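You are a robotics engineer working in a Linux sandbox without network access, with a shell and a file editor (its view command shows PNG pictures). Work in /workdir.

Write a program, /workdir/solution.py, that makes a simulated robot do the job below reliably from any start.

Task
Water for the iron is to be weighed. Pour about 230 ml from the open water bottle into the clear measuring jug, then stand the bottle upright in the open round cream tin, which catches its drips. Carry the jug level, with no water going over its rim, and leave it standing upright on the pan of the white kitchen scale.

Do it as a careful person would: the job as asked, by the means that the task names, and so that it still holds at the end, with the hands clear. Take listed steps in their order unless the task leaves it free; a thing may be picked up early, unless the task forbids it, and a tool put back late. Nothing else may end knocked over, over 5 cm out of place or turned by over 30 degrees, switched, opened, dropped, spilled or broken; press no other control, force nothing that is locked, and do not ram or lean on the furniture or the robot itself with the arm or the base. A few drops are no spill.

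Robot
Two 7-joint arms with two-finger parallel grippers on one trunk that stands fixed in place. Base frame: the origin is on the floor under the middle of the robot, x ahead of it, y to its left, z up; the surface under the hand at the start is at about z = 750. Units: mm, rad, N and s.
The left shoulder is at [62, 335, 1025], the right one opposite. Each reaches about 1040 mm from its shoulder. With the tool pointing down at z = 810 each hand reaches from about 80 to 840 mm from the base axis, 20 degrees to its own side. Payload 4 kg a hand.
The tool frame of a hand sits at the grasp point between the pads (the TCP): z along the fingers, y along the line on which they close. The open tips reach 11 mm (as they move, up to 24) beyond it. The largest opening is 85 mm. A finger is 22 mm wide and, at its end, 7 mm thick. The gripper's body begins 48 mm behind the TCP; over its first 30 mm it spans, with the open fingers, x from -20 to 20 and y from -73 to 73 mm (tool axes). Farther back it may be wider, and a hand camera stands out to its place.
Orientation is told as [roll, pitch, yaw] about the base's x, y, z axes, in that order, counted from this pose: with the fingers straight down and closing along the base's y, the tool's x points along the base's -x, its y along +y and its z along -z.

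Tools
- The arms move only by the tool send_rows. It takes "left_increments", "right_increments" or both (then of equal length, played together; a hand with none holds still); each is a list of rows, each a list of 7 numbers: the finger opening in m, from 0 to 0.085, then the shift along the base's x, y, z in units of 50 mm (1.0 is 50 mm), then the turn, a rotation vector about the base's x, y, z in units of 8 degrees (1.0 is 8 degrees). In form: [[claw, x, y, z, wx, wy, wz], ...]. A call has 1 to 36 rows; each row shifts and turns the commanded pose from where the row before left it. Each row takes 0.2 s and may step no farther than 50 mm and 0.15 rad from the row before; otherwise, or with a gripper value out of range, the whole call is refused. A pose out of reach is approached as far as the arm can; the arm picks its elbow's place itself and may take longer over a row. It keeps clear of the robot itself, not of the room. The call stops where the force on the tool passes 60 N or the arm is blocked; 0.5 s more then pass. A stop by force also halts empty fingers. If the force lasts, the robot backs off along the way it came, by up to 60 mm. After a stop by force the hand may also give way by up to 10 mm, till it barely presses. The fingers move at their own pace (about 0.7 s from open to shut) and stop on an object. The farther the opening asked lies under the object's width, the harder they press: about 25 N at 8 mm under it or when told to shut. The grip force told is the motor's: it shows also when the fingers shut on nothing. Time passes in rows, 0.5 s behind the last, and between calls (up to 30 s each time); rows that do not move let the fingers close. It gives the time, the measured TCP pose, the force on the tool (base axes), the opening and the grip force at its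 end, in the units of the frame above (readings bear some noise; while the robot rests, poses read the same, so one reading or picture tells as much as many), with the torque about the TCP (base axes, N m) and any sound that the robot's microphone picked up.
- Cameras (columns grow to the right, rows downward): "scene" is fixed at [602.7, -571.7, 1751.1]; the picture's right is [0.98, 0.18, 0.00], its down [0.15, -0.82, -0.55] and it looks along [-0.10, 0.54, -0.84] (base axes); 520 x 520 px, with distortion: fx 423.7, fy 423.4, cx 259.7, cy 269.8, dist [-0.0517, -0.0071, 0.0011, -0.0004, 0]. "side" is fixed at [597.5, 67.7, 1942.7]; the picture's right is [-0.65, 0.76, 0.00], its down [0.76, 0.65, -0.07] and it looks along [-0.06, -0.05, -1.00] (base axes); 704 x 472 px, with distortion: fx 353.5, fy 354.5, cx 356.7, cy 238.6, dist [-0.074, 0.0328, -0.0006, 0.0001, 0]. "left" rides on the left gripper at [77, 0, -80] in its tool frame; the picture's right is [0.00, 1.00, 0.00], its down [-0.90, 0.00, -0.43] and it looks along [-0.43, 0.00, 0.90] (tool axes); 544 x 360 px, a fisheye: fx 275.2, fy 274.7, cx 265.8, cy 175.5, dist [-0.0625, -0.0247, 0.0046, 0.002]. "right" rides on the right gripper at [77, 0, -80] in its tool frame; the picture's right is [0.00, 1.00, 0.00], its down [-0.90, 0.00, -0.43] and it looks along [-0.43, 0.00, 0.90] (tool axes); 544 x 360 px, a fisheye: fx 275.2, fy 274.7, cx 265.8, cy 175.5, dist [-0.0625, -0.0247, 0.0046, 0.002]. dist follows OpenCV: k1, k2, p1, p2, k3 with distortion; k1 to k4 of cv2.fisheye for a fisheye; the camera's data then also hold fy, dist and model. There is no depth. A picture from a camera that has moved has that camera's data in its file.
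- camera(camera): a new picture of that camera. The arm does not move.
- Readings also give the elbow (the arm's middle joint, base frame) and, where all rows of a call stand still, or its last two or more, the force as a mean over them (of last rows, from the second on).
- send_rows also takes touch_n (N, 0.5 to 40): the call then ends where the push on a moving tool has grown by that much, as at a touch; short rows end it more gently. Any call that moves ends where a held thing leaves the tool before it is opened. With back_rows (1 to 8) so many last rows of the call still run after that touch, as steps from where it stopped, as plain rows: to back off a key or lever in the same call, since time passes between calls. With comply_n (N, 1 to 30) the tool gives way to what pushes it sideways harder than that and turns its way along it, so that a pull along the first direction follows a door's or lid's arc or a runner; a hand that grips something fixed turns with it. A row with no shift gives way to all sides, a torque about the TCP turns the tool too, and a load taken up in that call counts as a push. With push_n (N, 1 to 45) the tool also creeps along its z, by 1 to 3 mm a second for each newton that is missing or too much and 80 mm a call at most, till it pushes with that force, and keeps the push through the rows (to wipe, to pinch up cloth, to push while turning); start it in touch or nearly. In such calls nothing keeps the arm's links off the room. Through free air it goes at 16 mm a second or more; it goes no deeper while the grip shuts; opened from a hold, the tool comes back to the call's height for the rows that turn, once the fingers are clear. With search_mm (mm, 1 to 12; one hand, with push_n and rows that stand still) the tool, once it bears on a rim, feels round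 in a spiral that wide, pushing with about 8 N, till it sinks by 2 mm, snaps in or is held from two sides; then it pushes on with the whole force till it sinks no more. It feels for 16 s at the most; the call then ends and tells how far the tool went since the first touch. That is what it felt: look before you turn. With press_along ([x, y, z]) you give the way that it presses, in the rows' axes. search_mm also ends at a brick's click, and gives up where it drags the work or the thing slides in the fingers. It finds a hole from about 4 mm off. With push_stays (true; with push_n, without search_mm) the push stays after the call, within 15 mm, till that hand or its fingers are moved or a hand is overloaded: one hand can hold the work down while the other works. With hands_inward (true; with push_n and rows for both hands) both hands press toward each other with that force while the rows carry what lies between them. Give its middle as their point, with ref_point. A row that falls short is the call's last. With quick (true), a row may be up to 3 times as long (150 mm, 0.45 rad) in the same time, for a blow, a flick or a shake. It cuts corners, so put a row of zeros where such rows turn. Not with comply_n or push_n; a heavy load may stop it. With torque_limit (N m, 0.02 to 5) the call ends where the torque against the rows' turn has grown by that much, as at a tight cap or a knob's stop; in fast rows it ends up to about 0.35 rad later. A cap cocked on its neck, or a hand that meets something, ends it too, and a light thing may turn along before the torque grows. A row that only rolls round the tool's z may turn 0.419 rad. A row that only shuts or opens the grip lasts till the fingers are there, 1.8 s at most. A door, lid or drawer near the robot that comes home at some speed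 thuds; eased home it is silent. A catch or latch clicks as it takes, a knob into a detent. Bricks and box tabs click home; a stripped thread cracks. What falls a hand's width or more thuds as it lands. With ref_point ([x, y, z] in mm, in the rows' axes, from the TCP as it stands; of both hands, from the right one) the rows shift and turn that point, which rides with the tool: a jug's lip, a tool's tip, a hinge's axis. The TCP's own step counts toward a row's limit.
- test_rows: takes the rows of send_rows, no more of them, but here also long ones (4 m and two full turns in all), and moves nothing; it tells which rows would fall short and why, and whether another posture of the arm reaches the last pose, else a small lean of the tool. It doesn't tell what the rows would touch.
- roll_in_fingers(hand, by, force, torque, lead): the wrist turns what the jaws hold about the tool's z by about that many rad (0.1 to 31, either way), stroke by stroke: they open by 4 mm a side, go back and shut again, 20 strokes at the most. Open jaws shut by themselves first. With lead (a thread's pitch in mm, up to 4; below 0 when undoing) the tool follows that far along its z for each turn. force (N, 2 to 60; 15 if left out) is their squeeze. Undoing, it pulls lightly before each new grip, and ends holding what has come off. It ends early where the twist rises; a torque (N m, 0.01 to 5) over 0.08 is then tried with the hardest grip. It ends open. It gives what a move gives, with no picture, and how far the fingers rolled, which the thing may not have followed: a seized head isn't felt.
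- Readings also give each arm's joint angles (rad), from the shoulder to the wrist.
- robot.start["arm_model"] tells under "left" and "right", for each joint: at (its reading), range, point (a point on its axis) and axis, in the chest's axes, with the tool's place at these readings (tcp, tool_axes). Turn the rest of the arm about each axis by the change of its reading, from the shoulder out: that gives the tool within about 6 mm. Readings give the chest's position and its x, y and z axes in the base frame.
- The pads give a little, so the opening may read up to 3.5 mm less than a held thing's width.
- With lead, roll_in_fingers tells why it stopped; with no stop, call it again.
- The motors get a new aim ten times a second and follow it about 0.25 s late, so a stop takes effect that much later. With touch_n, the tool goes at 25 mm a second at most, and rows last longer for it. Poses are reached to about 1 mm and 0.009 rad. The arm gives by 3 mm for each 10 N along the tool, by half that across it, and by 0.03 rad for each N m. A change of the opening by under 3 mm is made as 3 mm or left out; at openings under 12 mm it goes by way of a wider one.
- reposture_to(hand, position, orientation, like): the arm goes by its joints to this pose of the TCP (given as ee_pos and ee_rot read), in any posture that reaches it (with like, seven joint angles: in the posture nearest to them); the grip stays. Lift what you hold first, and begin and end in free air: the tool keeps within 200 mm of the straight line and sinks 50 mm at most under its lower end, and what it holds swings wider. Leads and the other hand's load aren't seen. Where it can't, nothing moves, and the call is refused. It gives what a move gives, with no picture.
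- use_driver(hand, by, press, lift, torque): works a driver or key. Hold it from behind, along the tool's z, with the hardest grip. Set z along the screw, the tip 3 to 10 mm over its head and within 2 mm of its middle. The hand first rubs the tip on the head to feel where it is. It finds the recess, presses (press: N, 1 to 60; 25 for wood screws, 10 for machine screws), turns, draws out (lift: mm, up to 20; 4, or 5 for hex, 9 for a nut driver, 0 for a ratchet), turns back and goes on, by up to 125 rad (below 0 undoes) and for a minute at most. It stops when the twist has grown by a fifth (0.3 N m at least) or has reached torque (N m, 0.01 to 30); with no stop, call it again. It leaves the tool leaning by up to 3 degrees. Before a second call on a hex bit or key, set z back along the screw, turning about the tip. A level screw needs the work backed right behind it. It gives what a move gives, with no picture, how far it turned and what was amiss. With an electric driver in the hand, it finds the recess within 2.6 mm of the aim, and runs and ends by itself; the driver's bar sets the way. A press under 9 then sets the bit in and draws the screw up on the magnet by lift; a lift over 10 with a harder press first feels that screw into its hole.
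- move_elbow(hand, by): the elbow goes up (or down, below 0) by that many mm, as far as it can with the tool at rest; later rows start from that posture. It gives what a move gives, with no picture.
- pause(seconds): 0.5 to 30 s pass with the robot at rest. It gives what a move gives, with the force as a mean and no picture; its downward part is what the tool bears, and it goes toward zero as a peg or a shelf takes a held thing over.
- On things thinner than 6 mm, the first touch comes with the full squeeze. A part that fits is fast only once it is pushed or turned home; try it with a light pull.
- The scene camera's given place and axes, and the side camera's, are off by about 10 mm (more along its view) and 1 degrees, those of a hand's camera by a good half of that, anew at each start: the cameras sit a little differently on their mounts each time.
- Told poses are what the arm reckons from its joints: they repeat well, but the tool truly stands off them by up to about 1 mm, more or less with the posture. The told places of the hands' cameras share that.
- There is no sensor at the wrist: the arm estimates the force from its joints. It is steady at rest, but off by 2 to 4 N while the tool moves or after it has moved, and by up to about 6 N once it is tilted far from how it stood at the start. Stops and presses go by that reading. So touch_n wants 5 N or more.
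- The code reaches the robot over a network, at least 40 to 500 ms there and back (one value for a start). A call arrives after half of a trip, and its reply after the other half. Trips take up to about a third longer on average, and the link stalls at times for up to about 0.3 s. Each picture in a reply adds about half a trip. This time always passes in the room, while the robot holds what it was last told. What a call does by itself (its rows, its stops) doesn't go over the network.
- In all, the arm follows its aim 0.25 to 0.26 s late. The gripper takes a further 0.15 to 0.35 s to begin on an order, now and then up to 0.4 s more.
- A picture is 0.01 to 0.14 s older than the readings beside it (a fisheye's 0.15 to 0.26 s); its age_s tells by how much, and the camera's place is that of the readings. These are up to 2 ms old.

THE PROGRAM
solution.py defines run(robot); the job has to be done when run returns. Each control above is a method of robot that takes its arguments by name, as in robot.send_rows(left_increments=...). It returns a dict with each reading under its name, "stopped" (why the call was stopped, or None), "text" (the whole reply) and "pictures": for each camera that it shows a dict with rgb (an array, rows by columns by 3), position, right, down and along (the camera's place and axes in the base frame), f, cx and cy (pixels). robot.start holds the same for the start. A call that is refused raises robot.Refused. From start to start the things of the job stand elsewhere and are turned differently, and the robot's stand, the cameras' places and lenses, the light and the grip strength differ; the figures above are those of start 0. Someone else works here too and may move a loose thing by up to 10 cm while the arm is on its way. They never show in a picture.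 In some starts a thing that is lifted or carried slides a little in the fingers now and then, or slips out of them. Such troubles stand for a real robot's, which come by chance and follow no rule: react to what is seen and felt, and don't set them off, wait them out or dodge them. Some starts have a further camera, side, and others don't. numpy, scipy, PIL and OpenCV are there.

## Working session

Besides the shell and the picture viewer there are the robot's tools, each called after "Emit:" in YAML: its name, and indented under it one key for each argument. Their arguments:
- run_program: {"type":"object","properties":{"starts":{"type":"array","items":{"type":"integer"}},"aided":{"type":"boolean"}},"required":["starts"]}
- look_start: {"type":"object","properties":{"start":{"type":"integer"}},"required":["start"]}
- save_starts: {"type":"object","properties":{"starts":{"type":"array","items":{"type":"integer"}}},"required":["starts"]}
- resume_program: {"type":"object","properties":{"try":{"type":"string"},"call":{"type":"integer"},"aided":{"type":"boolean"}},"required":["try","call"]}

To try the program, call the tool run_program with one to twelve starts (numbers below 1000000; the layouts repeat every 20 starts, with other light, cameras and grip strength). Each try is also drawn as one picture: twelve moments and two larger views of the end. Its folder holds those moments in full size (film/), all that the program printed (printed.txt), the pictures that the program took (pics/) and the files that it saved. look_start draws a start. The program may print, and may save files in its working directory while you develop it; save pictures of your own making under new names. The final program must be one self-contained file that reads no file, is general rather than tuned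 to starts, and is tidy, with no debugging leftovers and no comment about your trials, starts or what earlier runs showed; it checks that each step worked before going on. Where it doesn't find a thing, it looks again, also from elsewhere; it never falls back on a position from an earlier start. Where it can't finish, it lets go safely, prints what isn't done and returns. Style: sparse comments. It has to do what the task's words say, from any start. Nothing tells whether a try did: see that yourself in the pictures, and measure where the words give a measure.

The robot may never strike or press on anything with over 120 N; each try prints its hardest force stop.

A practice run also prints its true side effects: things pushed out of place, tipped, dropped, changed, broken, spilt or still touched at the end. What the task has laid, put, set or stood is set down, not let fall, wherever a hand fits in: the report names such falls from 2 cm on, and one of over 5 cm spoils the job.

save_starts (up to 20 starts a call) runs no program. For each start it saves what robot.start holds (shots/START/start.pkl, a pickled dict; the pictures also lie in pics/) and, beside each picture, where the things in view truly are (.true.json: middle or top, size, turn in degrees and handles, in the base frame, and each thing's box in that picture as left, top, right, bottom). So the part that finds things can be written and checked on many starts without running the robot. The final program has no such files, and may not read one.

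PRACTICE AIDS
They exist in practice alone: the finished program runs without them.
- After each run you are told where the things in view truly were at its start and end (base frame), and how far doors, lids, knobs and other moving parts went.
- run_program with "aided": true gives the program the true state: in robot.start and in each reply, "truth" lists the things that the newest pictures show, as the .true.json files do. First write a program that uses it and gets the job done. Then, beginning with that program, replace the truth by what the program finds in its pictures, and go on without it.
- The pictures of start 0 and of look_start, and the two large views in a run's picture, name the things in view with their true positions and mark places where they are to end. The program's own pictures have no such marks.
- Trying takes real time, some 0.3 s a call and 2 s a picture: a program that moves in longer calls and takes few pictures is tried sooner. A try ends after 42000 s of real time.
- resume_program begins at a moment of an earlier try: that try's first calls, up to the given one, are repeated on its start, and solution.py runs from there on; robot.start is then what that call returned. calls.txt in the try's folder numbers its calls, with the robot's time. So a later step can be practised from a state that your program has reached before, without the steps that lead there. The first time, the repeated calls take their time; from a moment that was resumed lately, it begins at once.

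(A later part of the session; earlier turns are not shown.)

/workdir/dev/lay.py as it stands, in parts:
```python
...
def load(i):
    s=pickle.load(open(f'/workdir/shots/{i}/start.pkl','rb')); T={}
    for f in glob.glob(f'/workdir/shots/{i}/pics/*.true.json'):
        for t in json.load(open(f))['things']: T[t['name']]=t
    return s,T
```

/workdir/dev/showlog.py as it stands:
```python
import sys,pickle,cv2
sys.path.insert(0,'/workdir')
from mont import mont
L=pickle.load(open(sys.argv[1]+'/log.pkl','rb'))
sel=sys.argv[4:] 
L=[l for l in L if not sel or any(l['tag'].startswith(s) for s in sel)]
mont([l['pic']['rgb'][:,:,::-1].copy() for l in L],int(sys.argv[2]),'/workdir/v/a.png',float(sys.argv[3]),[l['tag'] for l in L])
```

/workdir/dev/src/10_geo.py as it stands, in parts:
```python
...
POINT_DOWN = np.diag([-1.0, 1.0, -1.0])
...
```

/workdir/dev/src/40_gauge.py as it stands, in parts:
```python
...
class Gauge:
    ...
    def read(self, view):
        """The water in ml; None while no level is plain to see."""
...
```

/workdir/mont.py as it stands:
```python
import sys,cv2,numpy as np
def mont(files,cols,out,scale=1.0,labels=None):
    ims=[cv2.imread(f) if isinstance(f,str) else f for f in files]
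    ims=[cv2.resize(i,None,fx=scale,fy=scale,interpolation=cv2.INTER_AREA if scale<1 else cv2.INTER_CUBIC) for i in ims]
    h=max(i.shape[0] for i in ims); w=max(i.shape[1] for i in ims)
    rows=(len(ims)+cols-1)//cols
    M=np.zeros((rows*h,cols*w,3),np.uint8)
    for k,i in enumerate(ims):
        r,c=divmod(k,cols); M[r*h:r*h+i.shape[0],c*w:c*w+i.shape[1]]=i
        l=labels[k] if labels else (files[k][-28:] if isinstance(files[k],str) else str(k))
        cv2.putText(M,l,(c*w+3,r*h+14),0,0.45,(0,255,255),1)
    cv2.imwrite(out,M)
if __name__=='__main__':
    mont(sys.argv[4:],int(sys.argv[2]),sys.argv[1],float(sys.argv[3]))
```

Emit:
run_program:
  starts: [0,2,4,5,6,7]
  aided: true

```text
start 0: the program ran to its end; ended at 194 s after 111 calls; force stops 0; side effects: none; picture: runs/012_start0/film.png
truly, at the start (base frame, mm): water bottle middle [627.0, 121.0, 856.0], turned -45.0 degrees; measuring jug middle [437.0, 125.0, 822.0], turned 94.0 degrees; button tin top [920.0, 148.0, 754.0], turned 33.0 degrees; kitchen scale pan top [378.0, -170.0, 768.0], turned -90.0 degrees; kitchen scale middle [360.0, -170.0, 759.0], turned -90.0 degrees; top dotted square middle [616.0, -143.0, 755.0], its own corners [[478.0, -56.0, 754.0], [510.0, -257.0, 755.0], [750.0, -232.0, 755.0], [729.0, -25.0, 753.0]], 100% lying open; dotted square middle [615.0, -137.0, 753.0], its own corners [[494.0, -35.0, 752.0], [513.0, -263.0, 754.0], [750.0, -238.0, 753.0], [703.0, -14.0, 752.0]], 100% lying open; dotted square middle [617.0, -145.0, 754.0], its own corners [[480.0, -57.0, 753.0], [510.0, -261.0, 754.0], [751.0, -237.0, 754.0], [728.0, -26.0, 752.0]], 100% lying open; dotted square middle [615.0, -138.0, 752.0], its own corners [[494.0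, -34.0, 751.0], [517.0, -269.0, 752.0], [753.0, -238.0, 752.0], [698.0, -11.0, 751.0]], 100% lying open; dotted square middle [615.0, -134.0, 751.0], its own corners [[493.0, -30.0, 750.0], [516.0, -265.0, 751.0], [752.0, -233.0, 751.0], [701.0, -8.0, 750.0]], 100% lying open; dotted square middle [617.0, -147.0, 753.0], its own corners [[479.0, -55.0, 751.0], [510.0, -267.0, 753.0], [752.0, -241.0, 753.0], [728.0, -25.0, 751.0]], 100% lying open; dotted square middle [616.0, -148.0, 752.0], its own corners [[479.0, -57.0, 751.0], [508.0, -271.0, 752.0], [748.0, -240.0, 751.0], [727.0, -26.0, 751.0]], 100% lying open; dotted square middle [616.0, -147.0, 750.0], its own corners [[481.0, -54.0, 750.0], [506.0, -269.0, 750.0], [751.0, -242.0, 750.0], [726.0, -24.0, 750.0]], 100% lying open; kitchen scale tare button middle [274.0, -225.0, 769.0], slid to -0.0 (shut 0.0, open 2.0)
truly, at the end (base frame, mm): water bottle middle [914.0, 150.0, 860.0], turned 32.0 degrees; measuring jug middle [374.0, -159.0, 840.0], turned 93.0 degrees; button tin top [920.0, 148.0, 754.0], turned 33.0 degrees; kitchen scale pan top [378.0, -170.0, 768.0], turned -90.0 degrees; kitchen scale tare button middle [274.0, -225.0, 769.0], slid to -0.0 (shut 0.0, open 2.0); kitchen scale middle [360.0, -170.0, 759.0], turned -90.0 degrees
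truly, parts that move: kitchen scale tare button slides from 0 (shut) to 2 (open) mm: -0 at the start, -0 to -0 on the way, -0 at the end; iron filler flap turns from 0 (shut) to 100 (open) degrees: -0 at the start, -0 to -0 on the way, -0 at the end
Done, with about 235 ml in the jug.

start 2: the program ran to its end; ended at 206 s after 113 calls; force stops 0; side effects: none; picture: runs/012_start2/film.png
truly, at the start (base frame, mm): water bottle middle [577.0, 72.0, 856.0], turned 1.0 degrees; measuring jug middle [391.0, 78.0, 822.0], turned 175.0 degrees; button tin top [873.0, 121.0, 754.0], turned -175.0 degrees; kitchen scale pan top [328.0, -220.0, 768.0], turned -90.0 degrees; kitchen scale middle [310.0, -220.0, 759.0], turned -90.0 degrees; top dotted square middle [566.0, -193.0, 755.0], its own corners [[428.0, -106.0, 754.0], [460.0, -307.0, 755.0], [700.0, -282.0, 755.0], [679.0, -75.0, 753.0]], 100% lying open; dotted square middle [565.0, -187.0, 753.0], its own corners [[444.0, -85.0, 752.0], [463.0, -313.0, 754.0], [700.0, -288.0, 753.0], [653.0, -64.0, 752.0]], 100% lying open; dotted square middle [567.0, -195.0, 754.0], its own corners [[430.0, -107.0, 753.0], [460.0, -311.0, 754.0], [701.0, -287.0, 754.0], [678.0, -76.0, 752.0]], 100% lying open; dotted square middle [565.0, -188.0, 752.0], its own corners [[444.0, -84.0, 751.0], [467.0, -319.0, 752.0], [703.0, -288.0, 752.0], [648.0, -61.0, 751.0]], 100% lying open; dotted square middle [567.0, -197.0, 753.0], its own corners [[429.0, -105.0, 751.0], [460.0, -317.0, 753.0], [702.0, -291.0, 753.0], [678.0, -75.0, 751.0]], 100% lying open; dotted square middle [566.0, -198.0, 752.0], its own corners [[429.0, -107.0, 751.0], [458.0, -321.0, 752.0], [698.0, -290.0, 751.0], [677.0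, -76.0, 751.0]], 100% lying open; dotted square middle [565.0, -184.0, 751.0], its own corners [[443.0, -80.0, 750.0], [466.0, -315.0, 751.0], [702.0, -283.0, 751.0], [651.0, -58.0, 750.0]], 100% lying open; dotted square middle [566.0, -197.0, 750.0], its own corners [[431.0, -104.0, 750.0], [456.0, -319.0, 750.0], [701.0, -292.0, 750.0], [676.0, -74.0, 750.0]], 100% lying open; kitchen scale tare button middle [224.0, -275.0, 769.0], slid to -0.0 (shut 0.0, open 2.0)
truly, at the end (base frame, mm): water bottle middle [870.0, 124.0, 860.0], turned 82.0 degrees; measuring jug middle [315.0, -220.0, 840.0], turned 174.0 degrees; button tin top [873.0, 121.0, 754.0], turned -175.0 degrees; kitchen scale pan top [328.0, -220.0, 768.0], turned -90.0 degrees; kitchen scale tare button middle [224.0, -275.0, 769.0], slid to -0.0 (shut 0.0, open 2.0); kitchen scale middle [310.0, -220.0, 759.0], turned -90.0 degrees; dotted square middle [565.0, -187.0, 753.0], its own corners [[444.0, -85.0, 752.0], [463.0, -313.0, 754.0], [700.0, -288.0, 753.0], [653.0, -64.0, 752.0]], 100% lying open; top dotted square middle [566.0, -193.0, 755.0], its own corners [[428.0, -106.0, 754.0], [460.0, -307.0, 755.0], [700.0, -282.0, 755.0], [679.0, -75.0, 753.0]], 100% lying open; dotted square middle [565.0, -188.0, 752.0], its own corners [[444.0, -84.0, 751.0], [467.0, -319.0, 752.0], [703.0, -288.0, 752.0], [648.0, -61.0, 751.0]], 100% lying open; dotted square middle [565.0, -184.0, 751.0], its own corners [[443.0, -80.0, 750.0], [466.0, -315.0, 751.0], [702.0, -283.0, 751.0], [651.0, -58.0, 750.0]], 100% lying open; dotted square middle [566.0, -198.0, 752.0], its own corners [[429.0, -107.0, 751.0], [458.0, -321.0, 752.0], [698.0, -290.0, 751.0], [677.0, -76.0, 751.0]], 100% lying open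; dotted square middle [567.0, -195.0, 754.0], its own corners [[430.0, -107.0, 753.0], [460.0, -311.0, 754.0], [701.0, -287.0, 754.0], [678.0, -76.0, 752.0]], 100% lying open; dotted square middle [567.0, -197.0, 753.0], its own corners [[429.0, -105.0, 751.0], [460.0, -317.0, 753.0], [702.0, -291.0, 753.0], [678.0, -75.0, 751.0]], 100% lying open; dotted square middle [566.0, -197.0, 750.0], its own corners [[431.0, -104.0, 750.0], [456.0, -319.0, 750.0], [701.0, -292.0, 750.0], [676.0, -74.0, 750.0]], 100% lying open
truly, parts that move: kitchen scale tare button slides from 0 (shut) to 2 (open) mm: -0 at the start, -0 to -0 on the way, -0 at the end; iron steam knob turns from 0 (shut) to 90 (open) degrees: 0 at the start, 0 to 0 on the way, 0 at the end; iron filler flap turns from 0 (shut) to 100 (open) degrees: -0 at the start, -0 to -0 on the way, -0 at the end
Done, with about 239 ml in the jug.

start 4: the program ran to its end; ended at 216 s after 112 calls; force stops 0; side effects: none; picture: runs/012_start4/film.png
truly, at the start (base frame, mm): water bottle middle [502.0, 124.0, 856.0], turned -170.0 degrees; measuring jug middle [306.0, 129.0, 822.0], turned 158.0 degrees; button tin top [912.0, 82.0, 754.0], turned -28.0 degrees; kitchen scale pan top [328.0, -220.0, 768.0], turned -90.0 degrees; kitchen scale middle [310.0, -220.0, 759.0], turned -90.0 degrees
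truly, at the end (base frame, mm): water bottle middle [905.0, 86.0, 860.0], turned -99.0 degrees; measuring jug middle [314.0, -218.0, 840.0], turned 154.0 degrees; button tin top [912.0, 82.0, 754.0], turned -28.0 degrees; kitchen scale pan top [328.0, -220.0, 768.0], turned -90.0 degrees; kitchen scale tare button middle [224.0, -275.0, 769.0], slid to -0.0 (shut 0.0, open 2.0); kitchen scale middle [310.0, -220.0, 759.0], turned -90.0 degrees; dotted square middle [565.0, -187.0, 753.0], its own corners [[444.0, -85.0, 752.0], [463.0, -313.0, 754.0], [700.0, -288.0, 753.0], [653.0, -64.0, 752.0]], 100% lying open; top dotted square middle [566.0, -193.0, 755.0], its own corners [[428.0, -106.0, 754.0], [460.0, -307.0, 755.0], [700.0, -282.0, 755.0], [679.0, -75.0, 753.0]], 100% lying open; dotted square middle [565.0, -188.0, 752.0], its own corners [[444.0, -84.0, 751.0], [467.0, -319.0, 752.0], [703.0, -288.0, 752.0], [648.0, -61.0, 751.0]], 100% lying open; dotted square middle [565.0, -184.0, 751.0], its own corners [[443.0, -80.0, 750.0], [466.0, -315.0, 751.0], [702.0, -283.0, 751.0], [651.0, -58.0, 750.0]], 100% lying open; dotted square middle [566.0, -198.0, 752.0], its own corners [[429.0, -107.0, 751.0], [458.0, -321.0, 752.0], [698.0, -290.0, 751.0], [677.0, -76.0, 751.0]], 100% lying open; dotted square middle [567.0, -195.0, 754.0], its own corners [[430.0, -107.0, 753.0], [460.0, -311.0, 754.0], [701.0, -287.0, 754.0], [678.0, -76.0, 752.0]], 100% lying open; dotted square middle [567.0, -197.0, 753.0], its own corners [[429.0, -105.0, 751.0], [460.0, -317.0, 753.0], [702.0, -291.0, 753.0], [678.0, -75.0, 751.0]], 100% lying open; dotted square middle [566.0, -197.0, 750.0], its own corners [[431.0, -104.0, 750.0], [456.0, -319.0, 750.0], [701.0, -292.0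, 750.0], [676.0, -74.0, 750.0]], 100% lying open
truly, parts that move: kitchen scale tare button slides from 0 (shut) to 2 (open) mm: -0 at the start, -0 to -0 on the way, -0 at the end; iron steam knob turns from 0 (shut) to 90 (open) degrees: 0 at the start, 0 to 0 on the way, 0 at the end; iron filler flap turns from 0 (shut) to 100 (open) degrees: -0 at the start, -0 to -0 on the way, -0 at the end; iron spray button slides from 0 (shut) to 5 (open) mm: -0 at the start, -0 to -0 on the way, -0 at the end
Done, with about 231 ml in the jug.

start 5: the program ran to its end; ended at 253 s after 150 calls; force stops 0; side effects: none; picture: runs/012_start5/film.png
truly, at the start (base frame, mm): water bottle middle [751.0, 213.0, 856.0], turned 107.0 degrees; measuring jug middle [312.0, 199.0, 822.0], turned 6.0 degrees; button tin top [970.0, 159.0, 754.0], turned 102.0 degrees; kitchen scale pan top [328.0, -120.0, 768.0], turned -90.0 degrees; top dotted square middle [566.0, -93.0, 755.0], its own corners [[428.0, -6.0, 754.0], [460.0, -207.0, 755.0], [700.0, -182.0, 755.0], [679.0, 25.0, 753.0]], 100% lying open; dotted square middle [567.0, -95.0, 754.0], its own corners [[430.0, -7.0, 753.0], [460.0, -211.0, 754.0], [701.0, -187.0, 754.0], [678.0, 24.0, 752.0]], 100% lying open; dotted square middle [565.0, -87.0, 753.0], its own corners [[444.0, 15.0, 752.0], [463.0, -213.0, 754.0], [700.0, -188.0, 753.0], [653.0, 36.0, 752.0]], 100% lying open; dotted square middle [567.0, -97.0, 753.0], its own corners [[429.0, -5.0, 751.0], [460.0, -217.0, 753.0], [702.0, -191.0, 753.0], [678.0, 25.0, 751.0]], 100% lying open; dotted square middle [565.0, -88.0, 752.0], its own corners [[444.0, 16.0, 751.0], [467.0, -219.0, 752.0], [703.0, -188.0, 752.0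], [648.0, 39.0, 751.0]], 100% lying open; kitchen scale middle [310.0, -120.0, 759.0], turned -90.0 degrees; dotted square middle [566.0, -98.0, 752.0], its own corners [[429.0, -7.0, 751.0], [458.0, -221.0, 752.0], [698.0, -190.0, 751.0], [677.0, 24.0, 751.0]], 100% lying open; dotted square middle [565.0, -84.0, 751.0], its own corners [[443.0, 20.0, 750.0], [466.0, -215.0, 751.0], [702.0, -183.0, 751.0], [651.0, 42.0, 750.0]], 100% lying open; dotted square middle [566.0, -97.0, 750.0], its own corners [[431.0, -4.0, 750.0], [456.0, -219.0, 750.0], [701.0, -192.0, 750.0], [676.0, 26.0, 750.0]], 100% lying open; kitchen scale tare button middle [224.0, -175.0, 769.0], slid to -0.0 (shut 0.0, open 2.0)
truly, at the end (base frame, mm): water bottle middle [961.0, 164.0, 860.0], turned -176.0 degrees; measuring jug middle [344.0, -119.0, 840.0], turned 8.0 degrees; button tin top [970.0, 159.0, 754.0], turned 102.0 degrees; kitchen scale pan top [328.0, -120.0, 768.0], turned -90.0 degrees; kitchen scale tare button middle [224.0, -175.0, 769.0], slid to -0.0 (shut 0.0, open 2.0); kitchen scale middle [310.0, -120.0, 759.0], turned -90.0 degrees; lid middle [620.0, 250.0, 756.0], turned -90.0 degrees
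truly, parts that move: kitchen scale tare button slides from 0 (shut) to 2 (open) mm: -0 at the start, -0 to -0 on the way, -0 at the end; iron filler flap turns from 0 (shut) to 100 (open) degrees: -0 at the start, -0 to -0 on the way, -0 at the end; iron steam knob turns from 0 (shut) to 90 (open) degrees: 0 at the start, 0 to 0 on the way, 0 at the end
trouble: the bottle is not between the fingers
trouble: the bottle is not between the fingers
Done, with about 235 ml in the jug.

start 6: the program ran to its end; ended at 233 s after 162 calls; force stops 0; side effects: water bottle tipped; spilled 7 ml or g; button tin was pushed out of place; water bottle/cap was pushed out of place; something was spilt; picture: runs/012_start6/film.png
truly, at the start (base frame, mm): water bottle middle [597.0, 62.0, 856.0], turned -8.0 degrees; measuring jug middle [339.0, 167.0, 822.0], turned 19.0 degrees; button tin top [969.0, 133.0, 754.0], turned -52.0 degrees; kitchen scale pan top [378.0, -170.0, 768.0], turned -90.0 degrees; kitchen scale middle [360.0, -170.0, 759.0], turned -90.0 degrees; kitchen scale tare button middle [274.0, -225.0, 769.0], slid to -0.0 (shut 0.0, open 2.0)
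truly, at the end (base frame, mm): water bottle middle [719.0, 154.0, 830.0], turned 63.0 degrees; measuring jug middle [289.0, 166.0, 822.0], turned 47.0 degrees; button tin top [703.0, 191.0, 754.0], turned -55.0 degrees; kitchen scale pan top [378.0, -170.0, 768.0], turned -90.0 degrees; kitchen scale middle [360.0, -170.0, 759.0], turned -90.0 degrees; kitchen scale tare button middle [274.0, -225.0, 769.0], slid to -0.0 (shut 0.0, open 2.0); lid middle [591.0, 223.0, 756.0], turned -72.0 degrees; top dotted square middle [616.0, -143.0, 755.0], its own corners [[478.0, -56.0, 754.0], [510.0, -257.0, 755.0], [750.0, -232.0, 755.0], [729.0, -25.0, 753.0]], 100% lying open; dotted square middle [617.0, -145.0, 754.0], its own corners [[480.0, -57.0, 753.0], [510.0, -261.0, 754.0], [751.0, -237.0, 754.0], [728.0, -26.0, 752.0]], 100% lying open; dotted square middle [615.0, -137.0, 753.0], its own corners [[494.0, -35.0, 752.0], [513.0, -263.0, 754.0], [750.0, -238.0, 753.0], [703.0, -14.0, 752.0]], 100% lying open; dotted square middle [616.0, -148.0, 752.0], its own corners [[479.0, -57.0, 751.0], [508.0, -271.0, 752.0], [748.0, -240.0, 751.0], [727.0, -26.0, 751.0]], 100% lying open; dotted square middle [617.0, -147.0, 753.0], its own corners [[479.0, -55.0, 751.0], [510.0, -267.0, 753.0], [752.0, -241.0, 753.0], [728.0, -25.0, 751.0]], 100% lying open; dotted square middle [615.0, -138.0, 752.0], its own corners [[494.0, -34.0, 751.0], [517.0, -269.0, 752.0], [753.0, -238.0, 752.0], [698.0, -11.0, 751.0]], 100% lying open; dotted square middle [616.0, -147.0, 750.0], its own corners [[481.0, -54.0, 750.0], [506.0, -269.0, 750.0], [751.0, -242.0, 750.0], [726.0, -24.0, 750.0]], 100% lying open; dotted square middle [615.0, -134.0, 751.0], its own corners [[493.0, -30.0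, 750.0], [516.0, -265.0, 751.0], [752.0, -233.0, 751.0], [701.0, -8.0, 750.0]], 100% lying open
truly, parts that move: kitchen scale tare button slides from 0 (shut) to 2 (open) mm: -0 at the start, -0 to -0 on the way, -0 at the end
trouble: the left hand stopped short (out of reach)
trouble: the left hand stopped short (out of reach)
trouble: the left hand stopped short (out of reach)
trouble: the tin is not where it was
trouble: the bottle is not where it was
trouble: the bottle is not to be found standing
trouble: the bottle is not to be found standing
Stopped: the bottle is not to be found standing. Not done: standing the bottle in the tin; putting the jug on the scale.

start 7: the program ran to its end; ended at 220 s after 134 calls; force stops 0; side effects: none; picture: runs/012_start7/film.png
truly, at the start (base frame, mm): water bottle middle [549.0, 146.0, 856.0], turned 65.0 degrees; measuring jug middle [341.0, 67.0, 822.0], turned -83.0 degrees; button tin top [961.0, 106.0, 754.0], turned -1.0 degrees; kitchen scale pan top [328.0, -220.0, 768.0], turned -90.0 degrees; kitchen scale middle [310.0, -220.0, 759.0], turned -90.0 degrees; kitchen scale tare button middle [224.0, -275.0, 769.0], slid to -0.0 (shut 0.0, open 2.0); lid middle [620.0, 150.0, 756.0], turned -90.0 degrees
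truly, at the end (base frame, mm): water bottle middle [949.0, 107.0, 860.0], turned 149.0 degrees; measuring jug middle [327.0, -234.0, 840.0], turned -79.0 degrees; button tin top [961.0, 106.0, 754.0], turned -1.0 degrees; kitchen scale pan top [328.0, -220.0, 768.0], turned -90.0 degrees; kitchen scale tare button middle [224.0, -275.0, 769.0], slid to -0.0 (shut 0.0, open 2.0); kitchen scale middle [310.0, -220.0, 759.0], turned -90.0 degrees; dotted square middle [565.0, -187.0, 753.0], its own corners [[444.0, -85.0, 752.0], [463.0, -313.0, 754.0], [700.0, -288.0, 753.0], [653.0, -64.0, 752.0]], 100% lying open; top dotted square middle [566.0, -193.0, 755.0], its own corners [[428.0, -106.0, 754.0], [460.0, -307.0, 755.0], [700.0, -282.0, 755.0], [679.0, -75.0, 753.0]], 100% lying open; dotted square middle [565.0, -188.0, 752.0], its own corners [[444.0, -84.0, 751.0], [467.0, -319.0, 752.0], [703.0, -288.0, 752.0], [648.0, -61.0, 751.0]], 100% lying open; dotted square middle [565.0, -184.0, 751.0], its own corners [[443.0, -80.0, 750.0], [466.0, -315.0, 751.0], [702.0, -283.0, 751.0], [651.0, -58.0, 750.0]], 100% lying open; dotted square middle [566.0, -198.0, 752.0], its own corners [[429.0, -107.0, 751.0], [458.0, -321.0, 752.0], [698.0, -290.0, 751.0], [677.0, -76.0, 751.0]], 100% lying open; dotted square middle [567.0, -195.0, 754.0], its own corners [[430.0, -107.0, 753.0], [460.0, -311.0, 754.0], [701.0, -287.0, 754.0], [678.0, -76.0, 752.0]], 100% lying open; dotted square middle [567.0, -197.0, 753.0], its own corners [[429.0, -105.0, 751.0], [460.0, -317.0, 753.0], [702.0, -291.0, 753.0], [678.0, -75.0, 751.0]], 100% lying open; dotted square middle [566.0, -197.0, 750.0], its own corners [[431.0, -104.0, 750.0], [456.0, -319.0, 750.0], [701.0, -292.0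, 750.0], [676.0, -74.0, 750.0]], 100% lying open
truly, parts that move: kitchen scale tare button slides from 0 (shut) to 2 (open) mm: -0 at the start, -0 to -0 on the way, -0 at the end; iron steam knob turns from 0 (shut) to 90 (open) degrees: 0 at the start, 0 to 0 on the way, 0 at the end; iron filler flap turns from 0 (shut) to 100 (open) degrees: -0 at the start, -0 to -0 on the way, -0 at the end; iron spray button slides from 0 (shut) to 5 (open) mm: -0 at the start, -0 to -0 on the way, -0 at the end
trouble: the jug is not under the bottle
Done, with about 235 ml in the jug.
```

```bash
cd /workdir/dev; python3 rep.py 012
```

```text
012_start0 7b:4/.71 8b:1/1.01 11j:0/.85 80.0°37(.69,1.27) 83.0°103(1.09,1.30) 86.0°153(1.00,1.30) 88.8°221(.98,1.29) 88.8°223(1.15,1.31) 88.8°225(1.13,1.31) 89.1°233(.83,1.26) 89.1°235(.84,1.27) 89.1°235(.83,1.28) 29t:2/1.29 32t:3/1.18 34t2:3/.85 34b2:2/.56 35s:3/1.46 36j:3/.74 37j:4/.74 38s:3/1.42 39j:5/.61 39s:1/1.46 | grip 14-15 elbow 891
012_start2 7b:5/.82 8b:1/.99 10 SLIDE [-1.8 -0.2 2. ] 11j:1/.80 12 SLIDE [-0.4 0. 4.1] 13 SLIDE [-0.3 0. 3.2] 80.0°-1(.55,1.23) 83.0°101(1.24,1.28) 19 SLIDE [-0.1 0. 0.8] 86.0°144(.97,1.22) 21 SLIDE [-0.1 0. 0.4] 89.0°203(1.24,1.29) 89.0°212(1.18,1.28) 89.0°217(1.15,1.29) 25 SLIDE [-0.1 0. 1. ] 89.6°239(1.33,1.29) 89.6°238(1.13,1.29) 89.6°240(1.31,1.27) 29t:6/1.29 30 SLIDE [-1. 0. -7.2] 31 SLIDE [ 1.4 0. -2.6] 32t:2/1.17 34t2:5/.95 34b2:5/.76 35s:3/1.52 36j:4/.97 37j:0/.89 38s:1/1.20 39j:3/.74 39s:1/1.36 | grip 18-20 elbow 892
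012_start4 7b:1/.83 8b:1/1.10 11j:1/.84 13 SLIDE [-0.7 0.1 4.3] 80.0°34(.77,1.26) 17 SLIDE [-0.2 0. 2.4] 83.0°88(.94,1.32) 86.0°148(1.24,1.32) 89.0°212(1.20,1.28) 89.0°215(1.25,1.29) 89.0°216(1.26,1.33) 89.5°229(1.31,1.30) 89.5°231(1.31,1.29) 89.5°240(.97,1.08) 29t:4/1.32 30 SLIDE [-0.9 0. -6. ] 32t:2/1.18 34t2:2/1.06 34b2:2/.79 35s:4/1.49 36j:2/.84 37j:2/.89 38s:4/.79 39j:4/.79 39s:3/1.27 | grip 16-17 elbow 888
012_start5 7b:3/.89 8b:5/.88 9 TROUBLE the bottle is not between the fingers 11b2:6/.65 12b:2/.90 13b:4/.85 14 TROUBLE the bottle is not between the fingers 16b2:5/.65 17b:1/.90 18b:0/.97 21j:2/.69 22 SLIDE [-6. -0.3 -2.7] 80.0°-1(.33,.82) 83.0°89(.97,1.04) 86.0°-1(.57,.84) 89.0°207(.83,.94) 89.0°202(.79,.92) 89.0°212(.75,.98) 89.8°230(.96,.99) 89.8°235(1.03,.92) 89.8°238(1.05,.92) 39t:7/1.05 42t:3/.98 44t2:3/.91 44b2:4/.64 45s:2/1.28 46j:4/.63 47j:1/.61 48s:1/1.08 49j:4/.58 49s:1/1.15 | grip 13-17 elbow 933
012_start6 7b:2/.84 8b:3/.97 11j:0/.90 13 SLIDE [-3. 0.3 8.8] 15 SLIDE [-1. -0. 2.5] 80.0°46(.66,1.32) 17 SLIDE [-1.1 0. 5.3] 83.0°92(1.12,1.38) 19 SLIDE [-2.1 0. 8. ] 86.0°155(1.19,1.27) 21 SLIDE [-2.6 0. 7.5] 88.7°206(1.13,1.28) 88.7°221(1.20,1.29) 88.7°214(1.07,1.28) 25 SLIDE [-2.6 0. 10.2] 89.3°230(1.36,1.30) 89.3°237(1.02,1.15) 89.3°237(1.00,1.15) 29t:3/1.28 30 SLIDE [-1.9 0. 0.3] 31 SLIDE [ 0.1 0. -1.4] 32t:4/1.23 32 TROUBLE the left hand stopped short (out of reach) 32 TROUBLE the left hand stopped short (out of reach) 32 TROUBLE the left hand stopped short (out of reach) 34t2:174/.29 34 TROUBLE the tin is not where it was 36t2:113/.20 37b:131/.26 37 TROUBLE the bottle is not where it was 39b2:X/-0.01 40b3:X/-0.01 41b4:X/-0.02 42b5:X/-0.04 42 TROUBLE the bottle is not to be found standing 44b2:X/-0.03 45b3:X/-0.02 46b4:X/-0.05 47b5:X/-0.05 47 TROUBLE the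 bottle is not to be found standing | grip 15-17 elbow 779
012_start7 7b:2/.86 8b:1/1.09 11j:1/.76 12 SLIDE [-4.2 0. -0.2] 13 SLIDE [-3.7 -0. -0.3] 14 TROUBLE the jug is not under the bottle 16j2:27/.70 17j:6/.72 18 SLIDE [ 1.1 0. -2.1] 80.0°-1(.34,.96) 83.0°96(.77,1.12) 86.0°151(.96,1.11) 88.9°217(.96,1.06) 88.9°223(.95,1.11) 88.9°228(1.15,1.14) 89.1°235(1.15,1.12) 89.1°240(.88,1.09) 89.1°233(.95,1.12) 35t:4/1.28 38t:2/1.11 40t2:4/1.06 40b2:5/.77 41s:2/1.35 42j:6/.78 43j:7/.62 44s:2/1.09 45j:2/.61 45s:1/1.44 | grip 13-20 elbow 911
```

View /workdir/v/d.png

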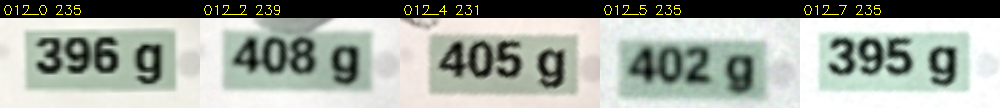

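```bash
cd /workdir/dev; python3 - <<'E'
import json
T=json.load(open('true_ml.json')); T.update({'012_start0':236,'012_start2':248,'012_start4':245,'012_start5':242,'012_start7':235}); json.dump(T,open('true_ml.json','w'))
E
cat > inhand.py <<'E'
exec(open('/workdir/dev/tlib.py').read())
for d in sys.argv[1:]:
    L=pickle.load(open(f'/workdir/runs/{d}/log.pkl','rb')); print(d)
    for l in L:
        if l['cam']=='left' and ('check_bottle' in l['tag'] or (l['r']['left_grip_width']<70)):
            r=l['r']; R=Rotation.from_euler('xyz', r['left_ee_rot']).as_matrix() @ POINT_DOWN
            t=[t for t in r.get('truth',[]) if t['name']=='water bottle']
            if t: print('  ',l['tag'][:3],'cmd %.0f true %d'%(l['tilt'],t[0]['tilt']),'dip %.0f'%np.degrees(np.arctan2(-R[2,2],np.hypot(R[2,0],R[2,1]))),'mid',R.T@(np.array(t[0]['centre'])-r['left_ee_pos']),r['left_grip_width'],r['left_grip_force'])
E
python3 inhand.py 012_start6; grep -v "# pic" ../runs/012_start6/moves.txt | sed -n '38,60p' | cut -c1-230; python3 showlog.py ../runs/012_start6 4 0.72 "9 " "13 " "17 " "21 " "25 " "28 " "29 " "30 " "31 " "32 " "33 " "34 "
```

```text
012_start6
   9 t cmd 0 true 0 dip 22 mid [-2.4  1.   5.6] 53.6 16.7
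   10  cmd 0 true 0 dip 22 mid [-3.3  0.7  5.5] 53.6 16.0
   12  cmd 0 true 0 dip 22 mid [-2.9  0.8  4.9] 53.6 15.7
   13  cmd 50 true 50 dip 14 mid [-2.4  0.3  6. ] 53.6 16.5
   15  cmd 68 true 68 dip 7 mid [-2.6  0.6  5.7] 54.1 16.7
   17  cmd 80 true 80 dip 3 mid [-2.5  0.2  5.6] 54.1 16.5
   19  cmd 83 true 83 dip 1 mid [-3.4  0.5  5.6] 53.6 16.4
   21  cmd 86 true 86 dip 1 mid [-2.9 -0.2  5.2] 53.6 16.0
   25  cmd 89 true 89 dip -0 mid [-3.2 -0.1  5.6] 53.6 15.7
   30  cmd 0 true 29 dip -7 mid [-2.6  0.   5.5] 53.6 14.8
   31  cmd 0 true 30 dip -8 mid [-2.6  0.9  5.3] 53.6 15.7
147.6 lower<stand_bottle left  p[962, 136, 897] q[-0.1, 2.1, -2.3, 1.0, 0.7, -0.4, 1.8] el[412, 382, 800] F[0.6, -1.2, 2.1] w53.6/15.5 stopped in row 20 (left hand): the force on the tool changed by as much as was asked; the comma
149.1 lower<stand_bottle left  p[962, 136, 896] q[-0.1, 2.1, -2.2, 1.0, 0.7, -0.5, 1.7] el[418, 394, 813] F[2.3, -2.2, 2.9] w53.6/15.4 stopped in row 5 (left hand): the force on the tool changed by as much as was asked; the comman
150.1 lower<stand_bottle left  p[962, 136, 896] q[-0.1, 2.1, -2.1, 1.0, 0.7, -0.5, 1.6] el[420, 398, 818] F[1.6, -2.1, 4.5] w53.6/14.9  
153.0 grip<release left  p[962, 136, 896] q[-0.2, 2.1, -2.1, 1.0, 0.7, -0.5, 1.7] el[423, 401, 823] F[1.2, -2.2, 1.8] w85.3/0.3  
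155.4 shift<back_off left  p[836, 165, 893] q[-0.5, 2.0, -1.5, 1.6, 0.6, -0.9, 1.5] el[402, 514, 863] F[4.4, -3.6, 17.3] w85.3/0.1  
156.8 grip<release left  p[836, 165, 893] q[-0.5, 2.0, -1.5, 1.6, 0.6, -0.9, 1.5] el[402, 514, 863] F[4.4, -3.8, 17.0] w85.3/0.0  
158.8 shift<back_off left  p[740, 186, 893] q[-0.6, 1.8, -1.3, 1.9, 0.5, -1.3, 1.4] el[398, 559, 920] F[4.5, -2.9, 33.5] w85.3/0.1  
160.2 grip<release left  p[739, 186, 892] q[-0.6, 1.8, -1.3, 1.9, 0.5, -1.3, 1.4] el[398, 559, 921] F[4.4, -3.4, 33.3] w85.3/0.1  
162.2 shift<back_off left  p[640, 207, 864] q[-0.7, 1.9, -1.0, 2.2, 0.8, -1.5, 1.4] el[367, 580, 883] F[0.5, -2.8, 0.2] w85.3/0.1  
163.6 grip<release left  p[640, 206, 864] q[-0.7, 1.9, -1.0, 2.2, 0.8, -1.5, 1.4] el[368, 579, 883] F[0.4, -2.7, 0.4] w85.3/0.1  
165.6 shift<back_off left  p[543, 228, 852] q[-0.7, 2.0, -0.8, 2.4, 1.0, -1.7, 1.5] el[345, 587, 852] F[0.8, -2.4, 0.8] w85.3/0.0  
167.5 grip<release left  p[543, 227, 852] q[-0.7, 2.0, -0.8, 2.4, 1.0, -1.7, 1.5] el[345, 587, 852] F[0.9, -2.5, 0.8] w85.3/0.0  
169.5 shift<back_off left  p[452, 247, 840] q[-0.8, 2.2, -0.5, 2.5, 1.3, -1.8, 1.6] el[295, 592, 794] F[0.0, -1.4, 1.2] w85.3/0.2  left hand out of reach, approached as far as the arm can: row 7 (row 7: the arm would meet the robo
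171.9 rest<choose left  p[452, 247, 844] q[-0.9, 2.2, -0.5, 2.5, 1.3, -1.7, 1.7] el[265, 604, 779] F[0.3, -1.9, 1.3] w85.3/0.1  left hand out of reach, approached as far as the arm can: row 1 (row 1: joint 2, 4 at its end (1 is at
172.9 go<watch right p[754, -84, 1152] q[0.4, 0.7, 0.5, 0.6, -0.7, 1.4, -2.5] el[331, -234, 1332] F[1.7, 0.3, -0.7] w85.3/0.1  
176.3 go<watch right p[675, 53, 1152] q[1.1, 0.9, 1.6, 0.8, -1.1, 1.4, -3.1] el[233, -44, 1281] F[1.2, -0.3, -1.4] w85.3/0.1  
181.3 go<take_bottle left  p[876, 249, 958] q[-0.6, 1.4, -1.3, 0.9, 0.2, 0.7, 1.2] el[402, 565, 1093] F[0.5, -0.8, -0.1] w85.3/0.0  
184.5 go<watch left  p[777, 456, 1074] q[-0.8, 1.3, -1.4, 0.6, 0.2, 1.4, 1.3] el[333, 628, 1144] F[-0.2, -1.8, 0.6] w85.3/0.1  
187.7 go<watch left  p[640, 323, 1076] q[-1.2, 0.8, -1.4, 2.0, 0.1, -0.0, 0.8] el[147, 618, 1319] F[1.2, -1.5, -0.3] w85.3/0.1  
191.2 go<watch left  p[590, 139, 1075] q[-0.0, 0.4, -0.9, 2.2, -1.1, -1.0, 0.9] el[211, 343, 1417] F[0.2, -0.2, 0.1] w85.3/0.0  
193.8 go<watch right p[696, -14, 1151] q[0.9, 0.7, 1.2, 0.9, -1.0, 1.3, -2.6] el[244, -107, 1330] F[-1.6, -0.3, -0.4] w85.3/0.1  
200.3 reposture<rest right p[430, -230, 1130] q[0.2, 0.2, 0.1, 1.4, -0.1, 1.6, -1.0] el[147, -314, 1436] F[0.4, -0.5, -1.3] w85.3/0.0  
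205.2 go<watch right p[775, -184, 1076] q[-0.6, 1.0, -0.9, 1.2, -0.5, 0.7, 1.5] el[341, -524, 1271] F[0.1, 1.2, -1.2] w85.3/0.1  
```

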